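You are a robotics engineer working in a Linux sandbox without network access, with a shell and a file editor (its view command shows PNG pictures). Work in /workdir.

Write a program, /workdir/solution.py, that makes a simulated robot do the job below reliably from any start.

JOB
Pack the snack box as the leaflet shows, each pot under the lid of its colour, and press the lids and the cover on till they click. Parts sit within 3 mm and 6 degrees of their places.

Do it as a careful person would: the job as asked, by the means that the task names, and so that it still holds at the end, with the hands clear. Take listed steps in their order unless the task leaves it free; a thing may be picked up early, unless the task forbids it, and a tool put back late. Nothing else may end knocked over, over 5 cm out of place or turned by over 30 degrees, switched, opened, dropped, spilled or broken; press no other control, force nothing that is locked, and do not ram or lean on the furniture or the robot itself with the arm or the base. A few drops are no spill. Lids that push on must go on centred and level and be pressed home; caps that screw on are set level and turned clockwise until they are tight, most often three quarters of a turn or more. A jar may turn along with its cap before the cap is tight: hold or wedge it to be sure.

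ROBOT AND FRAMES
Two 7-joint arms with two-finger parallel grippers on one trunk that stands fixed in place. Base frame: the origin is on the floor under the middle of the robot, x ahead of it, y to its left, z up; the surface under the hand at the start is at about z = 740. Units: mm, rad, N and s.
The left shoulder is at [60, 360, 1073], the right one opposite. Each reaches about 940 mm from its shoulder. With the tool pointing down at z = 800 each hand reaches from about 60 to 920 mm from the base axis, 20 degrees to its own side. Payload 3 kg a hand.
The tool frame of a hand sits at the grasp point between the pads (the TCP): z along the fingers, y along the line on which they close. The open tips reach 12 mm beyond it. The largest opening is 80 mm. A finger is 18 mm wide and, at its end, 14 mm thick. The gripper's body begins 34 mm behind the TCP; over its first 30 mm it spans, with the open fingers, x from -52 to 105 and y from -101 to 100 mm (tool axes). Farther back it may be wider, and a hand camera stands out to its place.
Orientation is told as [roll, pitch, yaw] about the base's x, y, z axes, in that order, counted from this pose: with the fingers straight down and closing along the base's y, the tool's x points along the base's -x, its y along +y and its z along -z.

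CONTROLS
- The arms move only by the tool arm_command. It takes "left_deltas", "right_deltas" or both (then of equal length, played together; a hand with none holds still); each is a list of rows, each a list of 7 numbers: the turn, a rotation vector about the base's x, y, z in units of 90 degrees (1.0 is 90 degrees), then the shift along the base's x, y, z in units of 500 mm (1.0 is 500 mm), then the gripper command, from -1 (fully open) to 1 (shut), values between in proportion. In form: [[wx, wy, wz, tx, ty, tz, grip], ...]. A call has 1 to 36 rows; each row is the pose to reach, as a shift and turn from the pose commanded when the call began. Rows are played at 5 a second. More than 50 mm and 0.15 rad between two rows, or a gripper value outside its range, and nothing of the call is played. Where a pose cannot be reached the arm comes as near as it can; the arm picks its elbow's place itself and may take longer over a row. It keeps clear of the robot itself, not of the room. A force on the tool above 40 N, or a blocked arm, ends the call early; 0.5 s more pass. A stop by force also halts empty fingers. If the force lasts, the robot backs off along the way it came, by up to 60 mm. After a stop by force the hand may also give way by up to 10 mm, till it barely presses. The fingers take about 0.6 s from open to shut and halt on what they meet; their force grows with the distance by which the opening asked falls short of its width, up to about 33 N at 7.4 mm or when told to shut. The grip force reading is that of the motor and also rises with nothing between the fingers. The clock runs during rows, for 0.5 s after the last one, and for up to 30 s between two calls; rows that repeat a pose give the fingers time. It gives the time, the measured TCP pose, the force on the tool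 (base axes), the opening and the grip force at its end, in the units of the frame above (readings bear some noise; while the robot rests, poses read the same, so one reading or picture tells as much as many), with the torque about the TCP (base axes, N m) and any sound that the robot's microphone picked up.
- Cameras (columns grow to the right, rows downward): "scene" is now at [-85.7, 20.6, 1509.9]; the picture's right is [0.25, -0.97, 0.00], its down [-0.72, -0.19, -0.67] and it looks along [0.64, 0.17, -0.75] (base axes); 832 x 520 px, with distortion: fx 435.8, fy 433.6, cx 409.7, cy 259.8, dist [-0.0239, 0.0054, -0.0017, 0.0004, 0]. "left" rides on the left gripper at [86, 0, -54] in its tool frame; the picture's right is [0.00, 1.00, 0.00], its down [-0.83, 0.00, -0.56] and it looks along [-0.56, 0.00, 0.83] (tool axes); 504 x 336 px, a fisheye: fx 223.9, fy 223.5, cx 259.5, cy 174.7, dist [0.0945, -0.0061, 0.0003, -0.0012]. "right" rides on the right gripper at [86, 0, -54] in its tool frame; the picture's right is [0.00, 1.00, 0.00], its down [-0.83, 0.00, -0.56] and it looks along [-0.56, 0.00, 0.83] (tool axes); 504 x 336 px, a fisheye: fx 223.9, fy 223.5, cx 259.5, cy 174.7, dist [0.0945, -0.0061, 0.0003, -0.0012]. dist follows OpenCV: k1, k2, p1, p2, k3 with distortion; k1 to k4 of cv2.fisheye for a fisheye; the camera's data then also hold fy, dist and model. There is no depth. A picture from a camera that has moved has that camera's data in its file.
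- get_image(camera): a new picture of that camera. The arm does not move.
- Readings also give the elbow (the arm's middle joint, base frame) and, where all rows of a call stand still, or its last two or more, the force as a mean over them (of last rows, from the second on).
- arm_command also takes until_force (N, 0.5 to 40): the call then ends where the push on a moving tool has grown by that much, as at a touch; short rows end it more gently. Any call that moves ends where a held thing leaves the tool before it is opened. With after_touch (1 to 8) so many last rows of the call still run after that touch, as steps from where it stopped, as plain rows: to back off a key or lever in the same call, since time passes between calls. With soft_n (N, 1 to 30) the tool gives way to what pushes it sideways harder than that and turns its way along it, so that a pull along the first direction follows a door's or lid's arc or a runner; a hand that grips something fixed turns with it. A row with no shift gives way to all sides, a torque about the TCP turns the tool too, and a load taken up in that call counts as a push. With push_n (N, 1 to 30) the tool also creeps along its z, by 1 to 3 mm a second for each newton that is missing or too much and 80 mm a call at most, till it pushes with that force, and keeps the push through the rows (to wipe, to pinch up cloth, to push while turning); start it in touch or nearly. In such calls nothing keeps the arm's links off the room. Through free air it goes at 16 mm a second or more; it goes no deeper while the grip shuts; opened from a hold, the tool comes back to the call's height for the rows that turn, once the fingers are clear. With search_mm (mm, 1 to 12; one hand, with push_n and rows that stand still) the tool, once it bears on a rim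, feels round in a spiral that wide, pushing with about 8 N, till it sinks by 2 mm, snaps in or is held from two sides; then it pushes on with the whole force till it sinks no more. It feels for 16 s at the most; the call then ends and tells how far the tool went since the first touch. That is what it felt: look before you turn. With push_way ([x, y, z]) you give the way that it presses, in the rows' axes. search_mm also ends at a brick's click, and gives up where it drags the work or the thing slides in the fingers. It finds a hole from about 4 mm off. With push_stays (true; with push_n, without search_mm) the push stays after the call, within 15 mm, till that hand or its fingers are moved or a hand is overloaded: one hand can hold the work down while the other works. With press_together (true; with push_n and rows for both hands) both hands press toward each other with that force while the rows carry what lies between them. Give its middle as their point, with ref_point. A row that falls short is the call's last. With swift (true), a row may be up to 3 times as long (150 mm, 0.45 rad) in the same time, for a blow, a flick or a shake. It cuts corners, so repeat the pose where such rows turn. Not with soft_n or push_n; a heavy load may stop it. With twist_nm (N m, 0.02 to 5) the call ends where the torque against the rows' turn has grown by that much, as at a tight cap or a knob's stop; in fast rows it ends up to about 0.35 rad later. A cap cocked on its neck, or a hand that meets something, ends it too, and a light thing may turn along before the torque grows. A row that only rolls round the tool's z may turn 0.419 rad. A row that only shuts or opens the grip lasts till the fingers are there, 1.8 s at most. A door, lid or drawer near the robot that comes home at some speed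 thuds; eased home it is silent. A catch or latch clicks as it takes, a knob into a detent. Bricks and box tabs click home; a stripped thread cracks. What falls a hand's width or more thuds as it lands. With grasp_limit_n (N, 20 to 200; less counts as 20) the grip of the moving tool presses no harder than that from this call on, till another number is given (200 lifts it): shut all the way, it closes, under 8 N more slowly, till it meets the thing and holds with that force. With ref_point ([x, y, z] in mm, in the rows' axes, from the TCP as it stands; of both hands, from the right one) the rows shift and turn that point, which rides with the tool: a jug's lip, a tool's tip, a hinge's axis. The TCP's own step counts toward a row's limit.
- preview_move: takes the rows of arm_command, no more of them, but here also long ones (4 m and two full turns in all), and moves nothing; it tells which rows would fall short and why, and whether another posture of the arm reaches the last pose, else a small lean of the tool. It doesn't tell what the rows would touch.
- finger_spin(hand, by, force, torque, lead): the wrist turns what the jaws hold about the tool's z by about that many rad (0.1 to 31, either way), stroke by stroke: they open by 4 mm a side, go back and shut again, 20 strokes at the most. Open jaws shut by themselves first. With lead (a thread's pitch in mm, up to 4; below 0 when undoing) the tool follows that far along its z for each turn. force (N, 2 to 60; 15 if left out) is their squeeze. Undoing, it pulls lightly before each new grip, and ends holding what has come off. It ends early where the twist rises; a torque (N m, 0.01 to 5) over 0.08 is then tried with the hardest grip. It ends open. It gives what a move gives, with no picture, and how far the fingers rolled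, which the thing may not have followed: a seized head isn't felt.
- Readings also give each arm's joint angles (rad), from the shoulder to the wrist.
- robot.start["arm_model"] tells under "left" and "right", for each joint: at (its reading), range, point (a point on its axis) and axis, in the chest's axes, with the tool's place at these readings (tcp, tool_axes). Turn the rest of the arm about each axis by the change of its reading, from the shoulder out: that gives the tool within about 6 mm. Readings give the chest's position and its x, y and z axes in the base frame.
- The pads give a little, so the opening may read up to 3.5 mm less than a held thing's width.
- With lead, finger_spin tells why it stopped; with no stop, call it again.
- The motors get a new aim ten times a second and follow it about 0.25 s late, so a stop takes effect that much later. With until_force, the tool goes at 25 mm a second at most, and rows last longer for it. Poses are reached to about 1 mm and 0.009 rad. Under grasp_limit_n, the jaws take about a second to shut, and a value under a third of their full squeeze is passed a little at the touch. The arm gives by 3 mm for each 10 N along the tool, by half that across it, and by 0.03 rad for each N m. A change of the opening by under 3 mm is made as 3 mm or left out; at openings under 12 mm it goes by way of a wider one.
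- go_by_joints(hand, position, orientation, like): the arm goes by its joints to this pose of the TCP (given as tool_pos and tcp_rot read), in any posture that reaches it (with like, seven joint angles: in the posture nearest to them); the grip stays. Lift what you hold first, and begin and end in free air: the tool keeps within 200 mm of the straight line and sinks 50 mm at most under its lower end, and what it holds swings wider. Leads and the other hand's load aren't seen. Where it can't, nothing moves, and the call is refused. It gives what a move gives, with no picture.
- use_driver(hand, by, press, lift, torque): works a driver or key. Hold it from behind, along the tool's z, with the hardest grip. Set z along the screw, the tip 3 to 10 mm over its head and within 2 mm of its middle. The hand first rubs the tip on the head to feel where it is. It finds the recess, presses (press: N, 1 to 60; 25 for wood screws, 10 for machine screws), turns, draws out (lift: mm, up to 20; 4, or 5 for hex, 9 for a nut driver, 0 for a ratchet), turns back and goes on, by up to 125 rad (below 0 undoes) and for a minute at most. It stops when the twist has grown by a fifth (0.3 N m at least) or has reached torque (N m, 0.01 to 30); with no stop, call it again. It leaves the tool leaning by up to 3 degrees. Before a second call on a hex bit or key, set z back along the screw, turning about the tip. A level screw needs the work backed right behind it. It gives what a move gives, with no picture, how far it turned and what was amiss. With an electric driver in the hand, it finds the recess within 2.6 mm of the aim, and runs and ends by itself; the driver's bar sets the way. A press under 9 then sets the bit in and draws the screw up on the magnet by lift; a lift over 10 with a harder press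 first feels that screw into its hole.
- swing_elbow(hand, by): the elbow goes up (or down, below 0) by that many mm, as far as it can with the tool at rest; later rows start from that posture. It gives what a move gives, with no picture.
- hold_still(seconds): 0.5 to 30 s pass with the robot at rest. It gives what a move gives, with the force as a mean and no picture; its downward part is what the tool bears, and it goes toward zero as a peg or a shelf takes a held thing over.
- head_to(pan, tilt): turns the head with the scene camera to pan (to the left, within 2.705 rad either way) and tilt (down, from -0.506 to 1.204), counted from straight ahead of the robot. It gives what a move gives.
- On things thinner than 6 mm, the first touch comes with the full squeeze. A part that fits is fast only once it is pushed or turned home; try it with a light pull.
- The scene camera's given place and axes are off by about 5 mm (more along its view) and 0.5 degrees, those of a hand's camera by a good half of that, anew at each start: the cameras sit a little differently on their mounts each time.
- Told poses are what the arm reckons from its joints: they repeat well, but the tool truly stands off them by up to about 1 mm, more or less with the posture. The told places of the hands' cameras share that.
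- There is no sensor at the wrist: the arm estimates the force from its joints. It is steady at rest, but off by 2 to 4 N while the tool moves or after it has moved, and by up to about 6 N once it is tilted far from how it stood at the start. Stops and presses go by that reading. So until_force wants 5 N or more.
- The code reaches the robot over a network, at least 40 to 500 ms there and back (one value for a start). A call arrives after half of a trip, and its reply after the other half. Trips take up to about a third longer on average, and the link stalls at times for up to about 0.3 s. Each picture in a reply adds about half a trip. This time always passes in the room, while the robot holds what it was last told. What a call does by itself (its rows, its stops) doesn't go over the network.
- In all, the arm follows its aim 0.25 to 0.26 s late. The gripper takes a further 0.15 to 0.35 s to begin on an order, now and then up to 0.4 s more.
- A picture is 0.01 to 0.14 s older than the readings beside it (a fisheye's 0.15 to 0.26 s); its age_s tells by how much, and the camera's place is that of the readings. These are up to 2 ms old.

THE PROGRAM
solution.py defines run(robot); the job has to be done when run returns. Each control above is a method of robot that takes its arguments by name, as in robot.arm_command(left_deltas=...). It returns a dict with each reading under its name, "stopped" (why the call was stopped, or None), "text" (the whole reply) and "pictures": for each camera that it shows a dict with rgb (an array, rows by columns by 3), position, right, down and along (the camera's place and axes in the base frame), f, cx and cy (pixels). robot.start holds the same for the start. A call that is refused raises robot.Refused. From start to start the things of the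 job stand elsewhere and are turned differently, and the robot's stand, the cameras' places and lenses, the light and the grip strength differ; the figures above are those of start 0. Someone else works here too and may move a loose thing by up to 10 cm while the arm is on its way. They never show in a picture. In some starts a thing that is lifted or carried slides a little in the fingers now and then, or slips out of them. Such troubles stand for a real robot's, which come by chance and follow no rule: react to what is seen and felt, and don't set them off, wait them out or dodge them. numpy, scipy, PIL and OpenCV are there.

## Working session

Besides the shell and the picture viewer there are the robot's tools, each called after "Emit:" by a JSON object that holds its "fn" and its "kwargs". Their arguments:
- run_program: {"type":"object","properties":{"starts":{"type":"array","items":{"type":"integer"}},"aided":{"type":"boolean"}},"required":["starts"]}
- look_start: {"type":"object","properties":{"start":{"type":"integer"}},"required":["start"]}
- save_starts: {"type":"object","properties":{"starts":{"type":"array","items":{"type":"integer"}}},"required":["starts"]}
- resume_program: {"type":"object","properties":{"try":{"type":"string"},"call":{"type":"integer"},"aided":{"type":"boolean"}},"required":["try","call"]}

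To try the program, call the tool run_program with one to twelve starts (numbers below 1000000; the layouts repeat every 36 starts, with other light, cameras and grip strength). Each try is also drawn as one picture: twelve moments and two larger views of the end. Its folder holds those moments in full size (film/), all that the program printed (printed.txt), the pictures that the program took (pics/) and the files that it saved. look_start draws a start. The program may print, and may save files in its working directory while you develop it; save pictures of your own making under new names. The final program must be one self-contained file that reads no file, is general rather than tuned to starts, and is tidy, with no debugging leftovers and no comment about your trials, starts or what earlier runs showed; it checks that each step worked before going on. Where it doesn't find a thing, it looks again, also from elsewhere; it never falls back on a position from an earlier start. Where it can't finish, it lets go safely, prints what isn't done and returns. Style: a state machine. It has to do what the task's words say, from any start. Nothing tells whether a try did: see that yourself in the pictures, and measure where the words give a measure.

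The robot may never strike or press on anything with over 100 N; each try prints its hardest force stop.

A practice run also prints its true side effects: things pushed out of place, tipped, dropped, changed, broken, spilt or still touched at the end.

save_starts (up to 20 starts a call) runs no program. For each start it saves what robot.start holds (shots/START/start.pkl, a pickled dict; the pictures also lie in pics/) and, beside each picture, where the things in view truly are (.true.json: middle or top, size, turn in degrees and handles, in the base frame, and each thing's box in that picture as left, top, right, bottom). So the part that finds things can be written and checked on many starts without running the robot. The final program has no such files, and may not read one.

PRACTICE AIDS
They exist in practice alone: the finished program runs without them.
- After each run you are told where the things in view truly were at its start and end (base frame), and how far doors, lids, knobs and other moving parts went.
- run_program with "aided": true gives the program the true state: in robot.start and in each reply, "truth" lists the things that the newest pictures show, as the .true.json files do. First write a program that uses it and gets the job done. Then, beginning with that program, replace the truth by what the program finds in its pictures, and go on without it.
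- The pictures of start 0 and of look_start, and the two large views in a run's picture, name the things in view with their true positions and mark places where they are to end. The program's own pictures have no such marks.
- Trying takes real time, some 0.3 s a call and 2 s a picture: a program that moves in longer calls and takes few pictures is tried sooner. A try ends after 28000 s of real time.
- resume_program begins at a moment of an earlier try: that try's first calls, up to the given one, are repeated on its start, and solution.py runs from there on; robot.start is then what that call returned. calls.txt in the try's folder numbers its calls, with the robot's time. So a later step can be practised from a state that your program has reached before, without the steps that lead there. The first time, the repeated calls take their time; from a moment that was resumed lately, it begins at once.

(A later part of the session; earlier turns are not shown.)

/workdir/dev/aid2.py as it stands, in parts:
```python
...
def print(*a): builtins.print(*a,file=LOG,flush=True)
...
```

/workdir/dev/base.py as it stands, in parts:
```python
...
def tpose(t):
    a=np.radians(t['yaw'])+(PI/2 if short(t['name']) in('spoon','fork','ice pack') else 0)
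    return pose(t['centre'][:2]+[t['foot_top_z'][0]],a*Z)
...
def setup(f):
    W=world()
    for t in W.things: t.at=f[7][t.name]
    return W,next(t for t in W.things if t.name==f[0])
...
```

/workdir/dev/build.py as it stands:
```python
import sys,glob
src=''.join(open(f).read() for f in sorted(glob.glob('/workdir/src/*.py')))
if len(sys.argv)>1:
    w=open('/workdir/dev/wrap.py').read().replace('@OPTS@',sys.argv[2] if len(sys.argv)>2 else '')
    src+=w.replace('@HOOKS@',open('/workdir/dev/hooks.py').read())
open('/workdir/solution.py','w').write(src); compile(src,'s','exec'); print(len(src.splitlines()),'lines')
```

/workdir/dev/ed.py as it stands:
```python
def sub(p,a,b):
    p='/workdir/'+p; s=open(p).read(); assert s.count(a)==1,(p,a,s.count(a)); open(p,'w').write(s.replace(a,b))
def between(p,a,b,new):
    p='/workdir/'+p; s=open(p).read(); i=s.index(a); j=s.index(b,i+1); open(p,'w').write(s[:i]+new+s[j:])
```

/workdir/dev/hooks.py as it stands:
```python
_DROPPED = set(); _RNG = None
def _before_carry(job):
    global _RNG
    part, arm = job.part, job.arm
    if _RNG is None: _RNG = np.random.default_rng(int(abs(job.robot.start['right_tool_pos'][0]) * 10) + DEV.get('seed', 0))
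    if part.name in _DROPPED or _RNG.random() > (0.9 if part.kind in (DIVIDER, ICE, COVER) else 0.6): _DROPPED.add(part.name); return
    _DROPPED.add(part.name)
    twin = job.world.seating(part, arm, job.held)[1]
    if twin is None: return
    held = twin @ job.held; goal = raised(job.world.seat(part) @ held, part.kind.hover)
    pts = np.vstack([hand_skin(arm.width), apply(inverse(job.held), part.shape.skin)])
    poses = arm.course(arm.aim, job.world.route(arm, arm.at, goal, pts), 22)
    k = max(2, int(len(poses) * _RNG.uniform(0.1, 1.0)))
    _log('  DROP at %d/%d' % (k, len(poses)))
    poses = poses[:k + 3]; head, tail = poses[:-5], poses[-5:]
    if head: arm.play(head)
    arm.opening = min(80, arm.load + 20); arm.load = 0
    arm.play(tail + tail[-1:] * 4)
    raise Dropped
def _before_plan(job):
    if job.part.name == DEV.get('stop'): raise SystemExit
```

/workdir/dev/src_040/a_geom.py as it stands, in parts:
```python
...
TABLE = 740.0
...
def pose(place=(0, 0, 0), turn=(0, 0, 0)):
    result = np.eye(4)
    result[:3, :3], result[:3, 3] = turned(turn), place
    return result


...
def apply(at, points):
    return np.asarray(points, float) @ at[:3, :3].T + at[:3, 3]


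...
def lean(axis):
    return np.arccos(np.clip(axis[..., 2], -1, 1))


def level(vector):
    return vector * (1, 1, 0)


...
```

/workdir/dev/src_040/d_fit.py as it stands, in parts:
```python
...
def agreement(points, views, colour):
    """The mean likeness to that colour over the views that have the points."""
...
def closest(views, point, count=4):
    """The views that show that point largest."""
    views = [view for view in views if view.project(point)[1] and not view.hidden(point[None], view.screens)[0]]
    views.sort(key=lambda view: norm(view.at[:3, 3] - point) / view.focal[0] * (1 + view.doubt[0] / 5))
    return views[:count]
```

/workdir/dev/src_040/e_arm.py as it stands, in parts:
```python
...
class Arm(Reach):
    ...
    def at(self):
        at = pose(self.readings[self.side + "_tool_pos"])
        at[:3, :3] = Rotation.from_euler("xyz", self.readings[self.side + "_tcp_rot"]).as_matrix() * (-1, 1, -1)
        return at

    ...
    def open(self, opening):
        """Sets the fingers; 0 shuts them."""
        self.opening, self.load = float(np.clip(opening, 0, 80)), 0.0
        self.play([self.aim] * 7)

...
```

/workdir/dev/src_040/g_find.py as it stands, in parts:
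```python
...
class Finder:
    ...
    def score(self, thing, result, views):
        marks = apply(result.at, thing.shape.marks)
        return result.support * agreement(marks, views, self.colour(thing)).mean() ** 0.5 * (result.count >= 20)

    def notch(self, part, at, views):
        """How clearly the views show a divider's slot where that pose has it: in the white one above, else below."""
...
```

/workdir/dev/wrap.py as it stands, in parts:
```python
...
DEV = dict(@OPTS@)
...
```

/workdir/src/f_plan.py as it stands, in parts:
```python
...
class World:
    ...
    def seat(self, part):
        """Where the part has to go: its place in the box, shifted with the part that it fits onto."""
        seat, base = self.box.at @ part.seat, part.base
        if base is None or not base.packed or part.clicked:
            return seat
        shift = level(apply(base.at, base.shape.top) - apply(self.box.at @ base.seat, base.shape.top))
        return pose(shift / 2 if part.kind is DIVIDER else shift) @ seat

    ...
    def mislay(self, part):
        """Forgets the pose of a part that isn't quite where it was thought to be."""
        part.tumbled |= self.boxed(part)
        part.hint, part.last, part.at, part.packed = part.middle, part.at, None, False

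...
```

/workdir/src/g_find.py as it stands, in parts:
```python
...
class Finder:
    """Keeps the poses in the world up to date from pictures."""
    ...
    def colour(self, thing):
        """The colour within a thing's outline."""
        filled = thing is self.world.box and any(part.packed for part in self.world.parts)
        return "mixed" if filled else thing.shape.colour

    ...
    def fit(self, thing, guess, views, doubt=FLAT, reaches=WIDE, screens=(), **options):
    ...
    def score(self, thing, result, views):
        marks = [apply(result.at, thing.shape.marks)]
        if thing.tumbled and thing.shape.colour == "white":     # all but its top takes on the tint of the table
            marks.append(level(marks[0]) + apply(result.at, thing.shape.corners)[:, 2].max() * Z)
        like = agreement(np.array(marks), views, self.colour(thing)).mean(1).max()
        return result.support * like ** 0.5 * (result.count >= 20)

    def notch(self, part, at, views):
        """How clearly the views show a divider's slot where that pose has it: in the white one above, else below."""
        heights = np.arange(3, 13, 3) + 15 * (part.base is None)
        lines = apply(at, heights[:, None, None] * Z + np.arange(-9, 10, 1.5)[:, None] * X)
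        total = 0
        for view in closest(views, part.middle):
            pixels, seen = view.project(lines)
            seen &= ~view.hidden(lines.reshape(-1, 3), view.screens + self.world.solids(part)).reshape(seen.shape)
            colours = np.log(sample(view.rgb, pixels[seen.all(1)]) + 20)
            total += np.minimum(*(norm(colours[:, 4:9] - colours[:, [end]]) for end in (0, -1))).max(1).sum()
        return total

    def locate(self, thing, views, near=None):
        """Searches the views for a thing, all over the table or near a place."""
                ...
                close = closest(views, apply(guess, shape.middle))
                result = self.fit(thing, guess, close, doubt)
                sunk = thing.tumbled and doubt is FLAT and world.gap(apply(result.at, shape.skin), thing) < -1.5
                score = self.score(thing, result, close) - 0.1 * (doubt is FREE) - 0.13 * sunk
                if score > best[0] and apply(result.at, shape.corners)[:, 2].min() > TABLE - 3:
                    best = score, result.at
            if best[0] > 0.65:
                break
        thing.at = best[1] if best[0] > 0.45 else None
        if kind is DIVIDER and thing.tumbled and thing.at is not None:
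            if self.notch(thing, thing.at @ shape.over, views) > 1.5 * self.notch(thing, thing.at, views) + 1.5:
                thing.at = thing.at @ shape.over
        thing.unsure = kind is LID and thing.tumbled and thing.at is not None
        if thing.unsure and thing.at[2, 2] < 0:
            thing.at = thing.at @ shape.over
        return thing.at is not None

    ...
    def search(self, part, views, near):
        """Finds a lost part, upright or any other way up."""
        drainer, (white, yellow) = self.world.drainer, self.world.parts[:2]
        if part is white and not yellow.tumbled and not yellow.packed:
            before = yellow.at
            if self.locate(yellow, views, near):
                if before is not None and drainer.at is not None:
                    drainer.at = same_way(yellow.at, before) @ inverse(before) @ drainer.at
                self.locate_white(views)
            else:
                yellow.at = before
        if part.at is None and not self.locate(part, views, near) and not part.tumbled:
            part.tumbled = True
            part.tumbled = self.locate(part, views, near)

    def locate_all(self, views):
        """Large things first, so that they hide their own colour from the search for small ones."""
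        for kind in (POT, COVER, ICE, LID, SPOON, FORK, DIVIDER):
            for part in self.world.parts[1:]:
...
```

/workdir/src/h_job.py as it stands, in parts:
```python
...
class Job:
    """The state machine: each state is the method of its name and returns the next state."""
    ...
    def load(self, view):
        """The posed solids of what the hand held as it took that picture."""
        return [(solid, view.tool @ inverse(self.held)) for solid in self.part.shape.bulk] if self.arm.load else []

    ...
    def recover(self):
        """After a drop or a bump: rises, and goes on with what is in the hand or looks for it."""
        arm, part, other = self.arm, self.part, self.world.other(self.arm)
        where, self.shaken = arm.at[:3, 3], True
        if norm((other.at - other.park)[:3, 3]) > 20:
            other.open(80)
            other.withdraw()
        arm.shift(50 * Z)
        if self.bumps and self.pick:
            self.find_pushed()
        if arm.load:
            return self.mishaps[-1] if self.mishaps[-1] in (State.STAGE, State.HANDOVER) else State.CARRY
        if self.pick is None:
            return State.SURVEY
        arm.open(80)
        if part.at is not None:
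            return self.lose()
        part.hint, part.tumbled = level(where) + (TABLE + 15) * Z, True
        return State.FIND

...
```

```bash
cd /workdir && python3 - <<'E'
exec(open('/workdir/dev/ed.py').read())
G='src/g_find.py'
s=open(G).read()
a=s.index("        marks = [apply(result.at"); b=s.index("    def notch")
s=s[:a]+"""        marks = apply(result.at, thing.shape.marks)
        return result.support * agreement(marks, views, self.colour(thing)).mean() ** 0.5 * (result.count >= 20)

"""+s[b:]
open(G,'w').write(s)
sub(G,"""            part.tumbled = self.locate(part, views, near)
""","""            part.tumbled = self.locate(part, views, near)
        if part.at is None and part is white and part.last is not None:     # on edge, its sides look like the table
            result = self.fit(part, part.last, closest(views, part.hint))
            part.at = result.at if result.good else None
""")
sub('src/h_job.py',"part.hint, part.tumbled = level(where) + (TABLE + 15) * Z, True","part.hint, part.last, part.tumbled = level(where) + (TABLE + 15) * Z, None, True")
E
sed -n '/    def find(self)/,/    def plan/p' src/h_job.py; cd dev; cat > t48.py <<'E'
exec(open('base.py').read())
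def err(t,T): return 'none' if t.at is None else ((t.middle-T['centre']).round(1),round(np.degrees(lean(t.at[:3,2]))),T['tilt'])
V,F=load('041_start29')
f=[f for f in F if f[0]=='white divider' and f[6] and f[1]==[44,46]][0]
W,t=setup(f); Fi=Finder(W); true=tpose(V[46].T['white divider'])
for last in (pose((3,-3,0))@true,pose((-6,6,0))@true,pose((40,40,0))@true):
    t.at=last;t.tumbled=True;W.mislay(t)
    Fi.search(t,[V[i] for i in (44,45,46)],t.hint); print(err(t,V[46].T['white divider']))
E
python3 t48.py
```

```text
    def find(self):
        """Looks for the part round where it was, then all over the table, and for any way that it may lie."""
        part, views = self.part, []
        for yaw in (None, 0, -0.9):
            if yaw is not None:
                for arm in (self.arm, self.world.other(self.arm)):
                    self.use(arm)
                    views += self.sweep(yaw * arm.sign)
            elif part.hint is not None:
                views += self.look_round(part.hint, 270, (-1.3, 0, 1.3))
            self.finder.search(part, views, part.hint if yaw is None else None)
            if part.at is not None and part.tumbled:
                near = part.middle
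                self.use_nearest(near)
                close = self.look_round(near, 190, (-1.4, 0, 1.4))
                if part.kind is not COVER and self.world.boxed(part):
                    self.measure_box(close)
                self.finder.locate(part, close, near)
            if part.at is not None:
                part.steady = part.hint is not None and norm(part.middle - part.hint) < 3
                return State.PLAN
        if part.blends:
            raise Stuck(f"the {part.name} can't be found")
        part.blends = True
        return State.FIND

    def plan(self):
(array([-0.8,  1. ,  0.1]), 0, 0)
(array([-0.9,  1.1,  0.1]), 0, 0)
none
```

```bash
cd /workdir && python3 - <<'E'
exec(open('/workdir/dev/ed.py').read())
G='src/g_find.py'
sub(G,"""        if part.at is None and part is white and part.last is not None:     # on edge, its sides look like the table
            result = self.fit(part, part.last, closest(views, part.hint))
            part.at = result.at if result.good else None
""","")
sub(G,"""        thing.at = best[1] if best[0] > 0.45 else None
""","""        thing.at = best[1] if best[0] > 0.45 else None
        if thing.at is None and shape.colour == "white" and thing.last is not None:
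            result = self.fit(thing, thing.last, closest(views, thing.hint))    # on edge it shows little but its outline
            thing.at = result.at if result.good else None
""")
E
awk 'length>120{print FILENAME": "FNR": "length}' src/*.py; cd dev; python3 t48.py; cat > hook_slide.py <<'E'
_OFF = {'spoon': -2.3, 'fork': 2.3}; _ease0 = Job.ease_in
def _ease(self, goal, seat):
    sign = 1 if int(abs(self.robot.start['right_tool_pos'][0])) % 2 else -1
    return _ease0(self, pose(sign * _OFF.pop(self.part.name, 0) * seat[:3, 0]) @ goal, seat)
Job.ease_in = _ease
def _before_plan(job):
    if job.part.name == DEV.get('stop'): raise SystemExit
E
cp hook_slide.py hooks.py; cd ..; python3 dev/build.py dev "stop='red pot'"
```

```text
src/g_find.py: 133: 121
(array([-0.8,  1. ,  0.1]), 0, 0)
(array([-0.9,  1.1,  0.1]), 0, 0)
none
2136 lines
```

Emit:
{"fn": "run_program", "kwargs": {"starts": [141,5,10,27], "aided": true}}

```text
start 141: the program ran to its end; ended at 345 s after 168 calls; force stops 0; side effects: none; picture: runs/042_start141/film.png
truly, at the start (base frame, mm): teal snack box middle [542.0, 82.0, 757.0], turned 9.0 degrees; white divider middle [716.0, 108.0, 759.0], turned -85.0 degrees; yellow divider middle [760.0, 112.0, 759.0], turned -85.0 degrees; ice pack middle [726.0, 252.0, 763.0], turned -109.0 degrees; green toddler spoon middle [885.0, 472.0, 746.0], turned -145.0 degrees; orange toddler fork middle [702.0, 505.0, 746.0], turned 73.0 degrees; red snack pot middle [365.0, -166.0, 762.0], turned -168.0 degrees; green snack pot middle [590.0, -295.0, 762.0], turned 44.0 degrees; yellow snack pot middle [505.0, -127.0, 762.0], turned 70.0 degrees; purple snack pot middle [850.0, -248.0, 762.0], turned 29.0 degrees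; red pot lid middle [666.0, -195.0, 745.0], turned 135.0 degrees; green pot lid middle [673.0, -67.0, 745.0], turned 21.0 degrees; yellow pot lid middle [763.0, -108.0, 745.0], turned 157.0 degrees; purple pot lid middle [685.0, -303.0, 745.0], turned 175.0 degrees; snack box cover middle [493.0, 275.0, 776.0], turned -3.0 degrees; small drainer middle [738.0, 110.0, 746.0], turned -85.0 degrees
truly, at the end (base frame, mm): teal snack box middle [540.0, 82.0, 757.0], turned 9.0 degrees; white divider middle [492.0, 74.0, 759.0], turned 9.0 degrees; yellow divider middle [492.0, 74.0, 759.0], turned -81.0 degrees; ice pack middle [571.0, 85.0, 767.0], turned -171.0 degrees; green toddler spoon middle [603.0, 91.0, 774.0], turned 9.0 degrees; orange toddler fork middle [636.0, 96.0, 774.0], turned 9.0 degrees; red snack pot middle [365.0, -166.0, 762.0], turned -168.0 degrees; green snack pot middle [590.0, -295.0, 762.0], turned 44.0 degrees; yellow snack pot middle [505.0, -127.0, 762.0], turned 70.0 degrees; purple snack pot middle [850.0, -248.0, 762.0], turned 29.0 degrees; red pot lid middle [666.0, -195.0, 745.0], turned 135.0 degrees; green pot lid middle [673.0, -67.0, 745.0], turned 21.0 degrees; yellow pot lid middle [763.0, -108.0, 745.0], turned 157.0 degrees; purple pot lid middle [685.0, -303.0, 745.0], turned 175.0 degrees; snack box cover middle [493.0, 275.0, 776.0], turned -3.0 degrees; small drainer middle [737.0, 110.0, 746.0], turned -85.0 degrees

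start 5: the program ran to its end; ended at 363 s after 169 calls; force stops 0; side effects: none; picture: runs/042_start5/film.png
truly, at the start (base frame, mm): teal snack box middle [600.0, 140.0, 757.0], turned -93.0 degrees; white divider middle [732.0, 160.0, 759.0], turned -84.0 degrees; yellow divider middle [775.0, 165.0, 759.0], turned -84.0 degrees; ice pack middle [710.0, 317.0, 763.0], turned -105.0 degrees; green toddler spoon middle [937.0, 443.0, 746.0], turned -8.0 degrees; orange toddler fork middle [806.0, 409.0, 746.0], turned 96.0 degrees; red snack pot middle [467.0, -86.0, 762.0], turned 81.0 degrees; green snack pot middle [613.0, -220.0, 762.0], turned -112.0 degrees; yellow snack pot middle [564.0, -38.0, 762.0], turned 110.0 degrees; purple snack pot middle [478.0, 39.0, 762.0], turned 77.0 degrees; red pot lid middle [728.0, -252.0, 745.0], turned -62.0 degrees; green pot lid middle [652.0, -42.0, 745.0], turned 24.0 degrees; yellow pot lid middle [751.0, -110.0, 745.0], turned 115.0 degrees; purple pot lid middle [562.0, -328.0, 745.0], turned -38.0 degrees; snack box cover middle [476.0, 456.0, 776.0], turned -125.0 degrees; small drainer middle [753.0, 162.0, 746.0], turned -84.0 degrees
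truly, at the end (base frame, mm): teal snack box middle [600.0, 141.0, 757.0], turned -92.0 degrees; white divider middle [602.0, 191.0, 759.0], turned -92.0 degrees; yellow divider middle [602.0, 190.0, 759.0], turned -3.0 degrees; ice pack middle [599.0, 111.0, 767.0], turned -92.0 degrees; green toddler spoon middle [596.0, 78.0, 774.0], turned -92.0 degrees; orange toddler fork middle [596.0, 46.0, 774.0], turned -92.0 degrees; red snack pot middle [467.0, -86.0, 762.0], turned 81.0 degrees; green snack pot middle [613.0, -220.0, 762.0], turned -112.0 degrees; yellow snack pot middle [564.0, -38.0, 762.0], turned 110.0 degrees; purple snack pot middle [478.0, 39.0, 762.0], turned 77.0 degrees; red pot lid middle [728.0, -252.0, 745.0], turned -62.0 degrees; green pot lid middle [652.0, -42.0, 745.0], turned 24.0 degrees; yellow pot lid middle [751.0, -110.0, 745.0], turned 115.0 degrees; purple pot lid middle [562.0, -328.0, 745.0], turned -38.0 degrees; snack box cover middle [476.0, 456.0, 776.0], turned -125.0 degrees; small drainer middle [753.0, 162.0, 746.0], turned -83.0 degrees

start 10: the program ran to its end; ended at 459 s after 183 calls; force stops 0; side effects: none; picture: runs/042_start10/film.png
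truly, at the start (base frame, mm): teal snack box middle [595.0, 150.0, 757.0], turned -90.0 degrees; white divider middle [743.0, 91.0, 759.0], turned -81.0 degrees; yellow divider middle [786.0, 97.0, 759.0], turned -81.0 degrees; ice pack middle [720.0, 574.0, 763.0], turned -137.0 degrees; green toddler spoon middle [790.0, 255.0, 746.0], turned 3.0 degrees; orange toddler fork middle [807.0, 479.0, 746.0], turned 82.0 degrees; red snack pot middle [453.0, 187.0, 762.0], turned 164.0 degrees; green snack pot middle [565.0, -44.0, 762.0], turned 3.0 degrees; yellow snack pot middle [407.0, -99.0, 762.0], turned 165.0 degrees; purple snack pot middle [681.0, -28.0, 762.0], turned -66.0 degrees; red pot lid middle [526.0, -310.0, 745.0], turned 118.0 degrees; green pot lid middle [651.0, -197.0, 745.0], turned -56.0 degrees; yellow pot lid middle [796.0, -102.0, 745.0], turned -91.0 degrees; purple pot lid middle [760.0, -227.0, 745.0], turned -131.0 degrees; snack box cover middle [599.0, 399.0, 776.0], turned -7.0 degrees; small drainer middle [764.0, 94.0, 746.0], turned -81.0 degrees
truly, at the end (base frame, mm): teal snack box middle [595.0, 150.0, 757.0], turned -90.0 degrees; white divider middle [595.0, 199.0, 759.0], turned -89.0 degrees; yellow divider middle [595.0, 199.0, 759.0], turned 0.0 degrees; ice pack middle [596.0, 119.0, 767.0], turned -90.0 degrees; green toddler spoon middle [595.0, 86.0, 774.0], turned -90.0 degrees; orange toddler fork middle [596.0, 53.0, 774.0], turned -89.0 degrees; red snack pot middle [453.0, 187.0, 762.0], turned 164.0 degrees; green snack pot middle [565.0, -44.0, 762.0], turned 3.0 degrees; yellow snack pot middle [407.0, -99.0, 762.0], turned 165.0 degrees; purple snack pot middle [681.0, -28.0, 762.0], turned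 -66.0 degrees; red pot lid middle [526.0, -310.0, 745.0], turned 118.0 degrees; green pot lid middle [651.0, -197.0, 745.0], turned -56.0 degrees; yellow pot lid middle [796.0, -102.0, 745.0], turned -91.0 degrees; purple pot lid middle [760.0, -227.0, 745.0], turned -131.0 degrees; snack box cover middle [599.0, 399.0, 776.0], turned -7.0 degrees; small drainer middle [766.0, 94.0, 746.0], turned -81.0 degrees

start 27: the program ran to its end; ended at 354 s after 150 calls; force stops 0; side effects: none; picture: runs/042_start27/film.png
truly, at the start (base frame, mm): teal snack box middle [491.0, 103.0, 757.0], turned -10.0 degrees; white divider middle [670.0, 200.0, 759.0], turned -97.0 degrees; yellow divider middle [714.0, 195.0, 759.0], turned -97.0 degrees; ice pack middle [710.0, 332.0, 763.0], turned -87.0 degrees; green toddler spoon middle [721.0, 456.0, 746.0], turned 161.0 degrees; orange toddler fork middle [847.0, 405.0, 746.0], turned -109.0 degrees; red snack pot middle [745.0, 19.0, 762.0], turned 67.0 degrees; green snack pot middle [762.0, -121.0, 762.0], turned 143.0 degrees; yellow snack pot middle [602.0, -55.0, 762.0], turned 45.0 degrees; purple snack pot middle [686.0, -233.0, 762.0], turned -64.0 degrees; red pot lid middle [373.0, -119.0, 745.0], turned -113.0 degrees; green pot lid middle [911.0, -166.0, 745.0], turned 10.0 degrees; yellow pot lid middle [666.0, -375.0, 745.0], turned 167.0 degrees; purple pot lid middle [469.0, -223.0, 745.0], turned 121.0 degrees; snack box cover middle [479.0, 398.0, 776.0], turned -49.0 degrees; small drainer middle [692.0, 197.0, 746.0], turned -97.0 degrees
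truly, at the end (base frame, mm): teal snack box middle [491.0, 102.0, 757.0], turned -10.0 degrees; white divider middle [443.0, 111.0, 759.0], turned -10.0 degrees; yellow divider middle [443.0, 111.0, 759.0], turned -100.0 degrees; ice pack middle [522.0, 95.0, 767.0], turned 170.0 degrees; green toddler spoon middle [554.0, 91.0, 774.0], turned -10.0 degrees; orange toddler fork middle [586.0, 87.0, 774.0], turned -10.0 degrees; red snack pot middle [745.0, 19.0, 762.0], turned 67.0 degrees; green snack pot middle [762.0, -121.0, 762.0], turned 143.0 degrees; yellow snack pot middle [602.0, -55.0, 762.0], turned 45.0 degrees; purple snack pot middle [686.0, -233.0, 762.0], turned -64.0 degrees; red pot lid middle [373.0, -119.0, 745.0], turned -113.0 degrees; green pot lid middle [911.0, -166.0, 745.0], turned 10.0 degrees; yellow pot lid middle [666.0, -375.0, 745.0], turned 167.0 degrees; purple pot lid middle [469.0, -223.0, 745.0], turned 121.0 degrees; snack box cover middle [479.0, 398.0, 776.0], turned -49.0 degrees; small drainer middle [692.0, 197.0, 746.0], turned -97.0 degrees
```

```bash
cd /workdir; for d in runs/042*; do echo $d; sed -n '/^INSERT spoon/,$p' $d/log.txt | grep "RESULT\|pick\|^SLIDE\|Error\|Trace" | cut -c1-120; done; sed -n '/^SLIDE/,/^NEXT/p' runs/042_start141/log.txt | cut -c1-150 | head -16
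```

```text
runs/042_start10
  RESULT spoon False misfit 0.64 seen [-1.9 -0.3 0.0] true [-1.0 0.0 0.0] yaw 0 tilt 0
  pick SLIDE left c1 lean0 slack204 open0 [-8.1 -0.2 24.0]
SLIDE spoon left #144 t370
  RESULT spoon True misfit 0.32 seen [-0.9 -0.4 0.0] true [0.0 0.0 0.0] yaw 0 tilt 0
  pick PACK left c2 lean0 slack22 open36 [-16.1 -0.0 15.0]
  RESULT fork False misfit 0.96 seen [2.9 -0.2 -0.0] true [4.4 0.0 0.0] yaw 1 tilt 0
  pick SLIDE left c1 lean0 slack184 open0 [-8.0 0.1 24.0]
SLIDE fork left #174 t438
  RESULT fork True misfit 0.49 seen [0.8 -1.2 -0.0] true [1.4 -1.0 0.0] yaw 1 tilt 0
runs/042_start141
  RESULT spoon True misfit 0.18 seen [-0.5 -0.3 -0.0] true [-1.0 0.4 0.0] yaw 0 tilt 0
  pick PACK left c1 lean0 slack120 open36 [-16.1 -0.0 15.0]
  RESULT fork False misfit 0.80 seen [-2.2 -0.8 -0.0] true [-1.8 -0.9 0.0] yaw 0 tilt 0
  pick SLIDE left c1 lean0 slack160 open0 [-7.9 0.0 24.0]
SLIDE fork left #159 t330
  RESULT fork True misfit 0.09 seen [0.1 0.0 0.0] true [-0.8 -1.0 0.0] yaw 0 tilt 0
runs/042_start27
  RESULT spoon False misfit 0.85 seen [-2.5 0.1 0.0] true [-3.0 0.5 0.0] yaw 0 tilt 0
  pick SLIDE left c1 lean0 slack231 open0 [-7.9 -0.3 24.1]
SLIDE spoon left #123 t295
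  RESULT spoon True misfit 0.24 seen [-0.0 0.6 0.0] true [0.1 0.0 0.0] yaw 0 tilt 0
  pick PACK left c5 lean0 slack11 open36 [-6.1 0.0 15.0]
  RESULT fork True misfit 0.50 seen [1.5 -0.1 -0.0] true [2.1 -0.2 0.0] yaw 0 tilt 0
runs/042_start5
  RESULT spoon False misfit 0.84 seen [-2.5 -0.3 0.0] true [-2.7 -1.1 0.0] yaw 0 tilt 0
  pick SLIDE left c1 lean0 slack200 open0 [-8.0 -0.2 24.0]
SLIDE spoon left #141 t307
  RESULT spoon True misfit 0.27 seen [-0.6 -0.6 0.0] true [-1.8 -0.1 0.0] yaw 0 tilt 0
  pick PACK left c2 lean0 slack30 open36 [-16.1 -0.0 15.0]
  RESULT fork True misfit 0.08 seen [0.1 0.0 -0.0] true [-0.3 0.9 0.0] yaw 0 tilt 0
SLIDE fork left #159 t330
    #160 l 4 d [0.0 -0.3 -49.9] -> [635.5 85.6 801.2] F [-0.8 -0.3 -2.8] w 0.0 J [0.5 0.7 -0.1]  
    #161 l 14 d [0.1 0.0 -17.9] -> [635.9 85.1 792.4] F [-1.0 -1.0 -1.0] w 0.0 J [0.5 0.7 -0.1] STOP row 10 the force on the tool changed b 
  LOW 0.7
    #162 l 3 d [0.0 0.0 -1.5] -> [636.0 85.1 792.4] F [-1.2 -1.1 1.1] w 0.0 J [0.5 0.7 -0.1]  
    #163 l 5 d [-0.3 2.2 0.0] -> [635.8 86.6 792.3] F [-1.9 -2.6 3.2] w 0.0 J [0.5 0.7 -0.1]  
    #164 l 11 d [0.0 0.0 50.0] -> [635.4 87.9 840.4] F [-0.2 -1.2 -1.7] w 0.0 J [0.5 0.6 -0.1]  
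CHECK fork left #164 t340
    #165 l 5 d [0.0 0.0 -0.7] -> [635.5 87.5 840.3] F [-0.2 -1.1 -1.8] w 0.0 J [0.5 0.6 -0.1]  
    #167 l 15 d [0.1 -0.3 -0.2] -> [635.5 87.3 840.3] F [-0.7 -1.0 -1.5] w 0.0 J [0.8 0.6 -0.3]  
   fit box v[54, 55] s0.90 n320 moved [1.0 -0.3 0.1] err [-0.2 -0.7 -0.7] yaw -0.3 tilt 0/0 
   fit fork v[54, 55] s0.82 n293 moved [-0.0 0.1 1.0] err [-1.3 -0.6 0.8] yaw -0.1 tilt 0/0 
   fit fork v[54, 55] s0.80 n291 moved [-0.2 0.1 1.1] err [-1.3 -0.5 0.9] yaw -0.1 tilt 1/0 
   fit fork v[54, 55] s0.61 n230 moved [0.6 0.7 0.2] err [-0.7 -0.1 6.9] yaw -1.5 tilt 98/0 
  RESULT fork True misfit 0.09 seen [0.1 0.0 0.0] true [-0.8 -1.0 0.0] yaw 0 tilt 0
NEXT fork left #168 t345
```

```bash
cd /workdir; ls src dev; sed -n 125,140p src/g_find.py; cat dev/build.py; awk 'length>120{print FILENAME": "FNR}' src/*.py
```

```text
dev:
aid1.py
aid2.py
ba.py
base.py
build.py
cal6.npy
cal6.py
cam.py
col.py
core0.py
crop.py
ed.py
ends.py
hook_bump.py
hook_drop.py
hook_slide.py
hooks.py
last.py
lay.py
leaf.py
leaflets.pkl
lib0.py
m6.py
mounts.pkl
plan36.py
shapes.json
shapes0.py
showlog.py
slips.py
solution_030.py
solution_036.py
src_031
src_040
stats.py
sum.py
t.py
t2.py
t20.py
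t21.py
t22.py
t23.py
t24.py
t25.py
t26.py
t3.py
t30.py
t31.py
t32.py
t33.py
t4.py
t40.py
t41.py
t42.py
t43.py
t44.py
t45.py
t46.py
t47.py
t48.py
t5.py
t6.py
t7.py
t_b.py
t_box.py
t_pick.py
t_v.py
t_white.py
tile.py
wrap.py

src:
a_geom.py
b_parts.py
c_view.py
d_fit.py
e_arm.py
f_plan.py
g_find.py
h_job.py
                sunk = thing.tumbled and doubt is FLAT and world.gap(apply(result.at, shape.skin), thing) < -1.5
                score = self.score(thing, result, close) - 0.1 * (doubt is FREE) - 0.13 * sunk
                if score > best[0] and apply(result.at, shape.corners)[:, 2].min() > TABLE - 3:
                    best = score, result.at
            if best[0] > 0.65:
                break
        thing.at = best[1] if best[0] > 0.45 else None
        if thing.at is None and shape.colour == "white" and thing.last is not None:
            result = self.fit(thing, thing.last, closest(views, thing.hint))    # on edge it shows little but its outline
            thing.at = result.at if result.good else None
        if kind is DIVIDER and thing.tumbled and thing.at is not None:
            if self.notch(thing, thing.at @ shape.over, views) > 1.5 * self.notch(thing, thing.at, views) + 1.5:
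                thing.at = thing.at @ shape.over
        thing.unsure = kind is LID and thing.tumbled and thing.at is not None
        if thing.unsure and thing.at[2, 2] < 0:
            thing.at = thing.at @ shape.over
import sys,glob
src=''.join(open(f).read() for f in sorted(glob.glob('/workdir/src/*.py')))
if len(sys.argv)>1:
    w=open('/workdir/dev/wrap.py').read().replace('@OPTS@',sys.argv[2] if len(sys.argv)>2 else '')
    src+=w.replace('@HOOKS@',open('/workdir/dev/hooks.py').read())
open('/workdir/solution.py','w').write(src); compile(src,'s','exec'); print(len(src.splitlines()),'lines')
src/g_find.py: 133
```

```bash
cd /workdir; python3 - <<'E'
exec(open('/workdir/dev/ed.py').read())
sub('/workdir/src/g_find.py','    # on edge it shows little but its outline','    # on edge, only its outline shows')
E
awk 'length>120{print FILENAME": "FNR}' src/*.py; : > dev/hooks.py; python3 dev/build.py; python3 -m pyflakes solution.py 2>&1 | head; grep -n "open(\|truth\|pickle\|np.save\|imwrite" solution.py; tail -30 solution.py; cp solution.py dev/solution_043.py
```

```text
src/g_find.py: 133
2041 lines
python3.13: No module named pyflakes
901:    def open(self, opening):
1583:        self.arm.open(opening)
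1785:        arm.open(0)
1878:        taker.open(0)
1881:        giver.open(giver.load + 14)
1949:            arm.open(0)
2006:            other.open(80)
2015:        arm.open(80)
            return self.mishaps[-1] if self.mishaps[-1] in (State.STAGE, State.HANDOVER) else State.CARRY
        if self.pick is None:
            return State.SURVEY
        arm.open(80)
        if part.at is not None:
            return self.lose()
        part.hint, part.last, part.tumbled = level(where) + (TABLE + 15) * Z, None, True
        return State.FIND

    def finish(self):
        """Sets down what is in the hand, takes the hands clear and tells what isn't done."""
        arm, troubles = self.arm, (Dropped, Blocked, self.robot.Refused)
        with suppress(*troubles):
            at = self.world.staging(self.part, arm, self.held) if arm.load else None
            if at is not None:
                self.travel(raised(at @ self.held, 50))
        with suppress(*troubles):
            if arm.load:
                self.lower(raised(arm.at, TABLE - arm.at[2, 3]))
                self.let_go(arm.load + 12)
        try:
            self.travel(arm.park)
        except troubles:
            print("The hand couldn't be parked.")
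        left = [part.name for part in self.world.parts if not part.packed or self.world.misfit(part) > 1]
        print("Not in place: " + ", ".join(left) if left else "The box is packed and closed.")


def run(robot):
    Job(robot).run()Traceback (most recent call last):
  File "<stdin>", line 2, in <module>
  File "<string>", line 2, in sub
FileNotFoundError: [Errno 2] No such file or directory: '/workdir//workdir/src/g_find.py'
```

```bash
cd /workdir; sed -i 's/    # on edge it shows little but its outline/    # on edge, only its outline shows/' src/g_find.py
awk 'length>120{print FILENAME": "FNR}' src/*.py; python3 dev/build.py; cp solution.py dev/solution_043.py
python3 - <<'E'
import ast,re,collections
s=open('/workdir/solution.py').read(); t=ast.parse(s)
defs=[]
for n in ast.walk(t):
    if isinstance(n,(ast.FunctionDef,ast.ClassDef)): defs.append(n.name)
for n in t.body:
    if isinstance(n,ast.Assign):
        for x in ast.walk(n.targets[0]):
            if isinstance(x,ast.Name): defs.append(x.id)
    if isinstance(n,(ast.Import,ast.ImportFrom)):
        for a in n.names: defs.append(a.asname or a.name)
words=collections.Counter(re.findall(r'\w+',s))
print('unused:',[d for d in set(defs) if words[d]<=defs.count(d) and d not in('run','__init__')])
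E
grep -n "print(" solution.py; grep -n -i "start [0-9]\|trial\|debug\|TODO\|earlier run" solution.py
```

```text
2041 lines
unused: ['handover', 'drag', 'insert', 'plan', 'stage', 'nudge', 'recover', 'inspect', 'approach', 'survey']
1513:                print("Giving up:", reason)
2035:            print("The hand couldn't be parked.")
2037:        print("Not in place: " + ", ".join(left) if left else "The box is packed and closed.")
```

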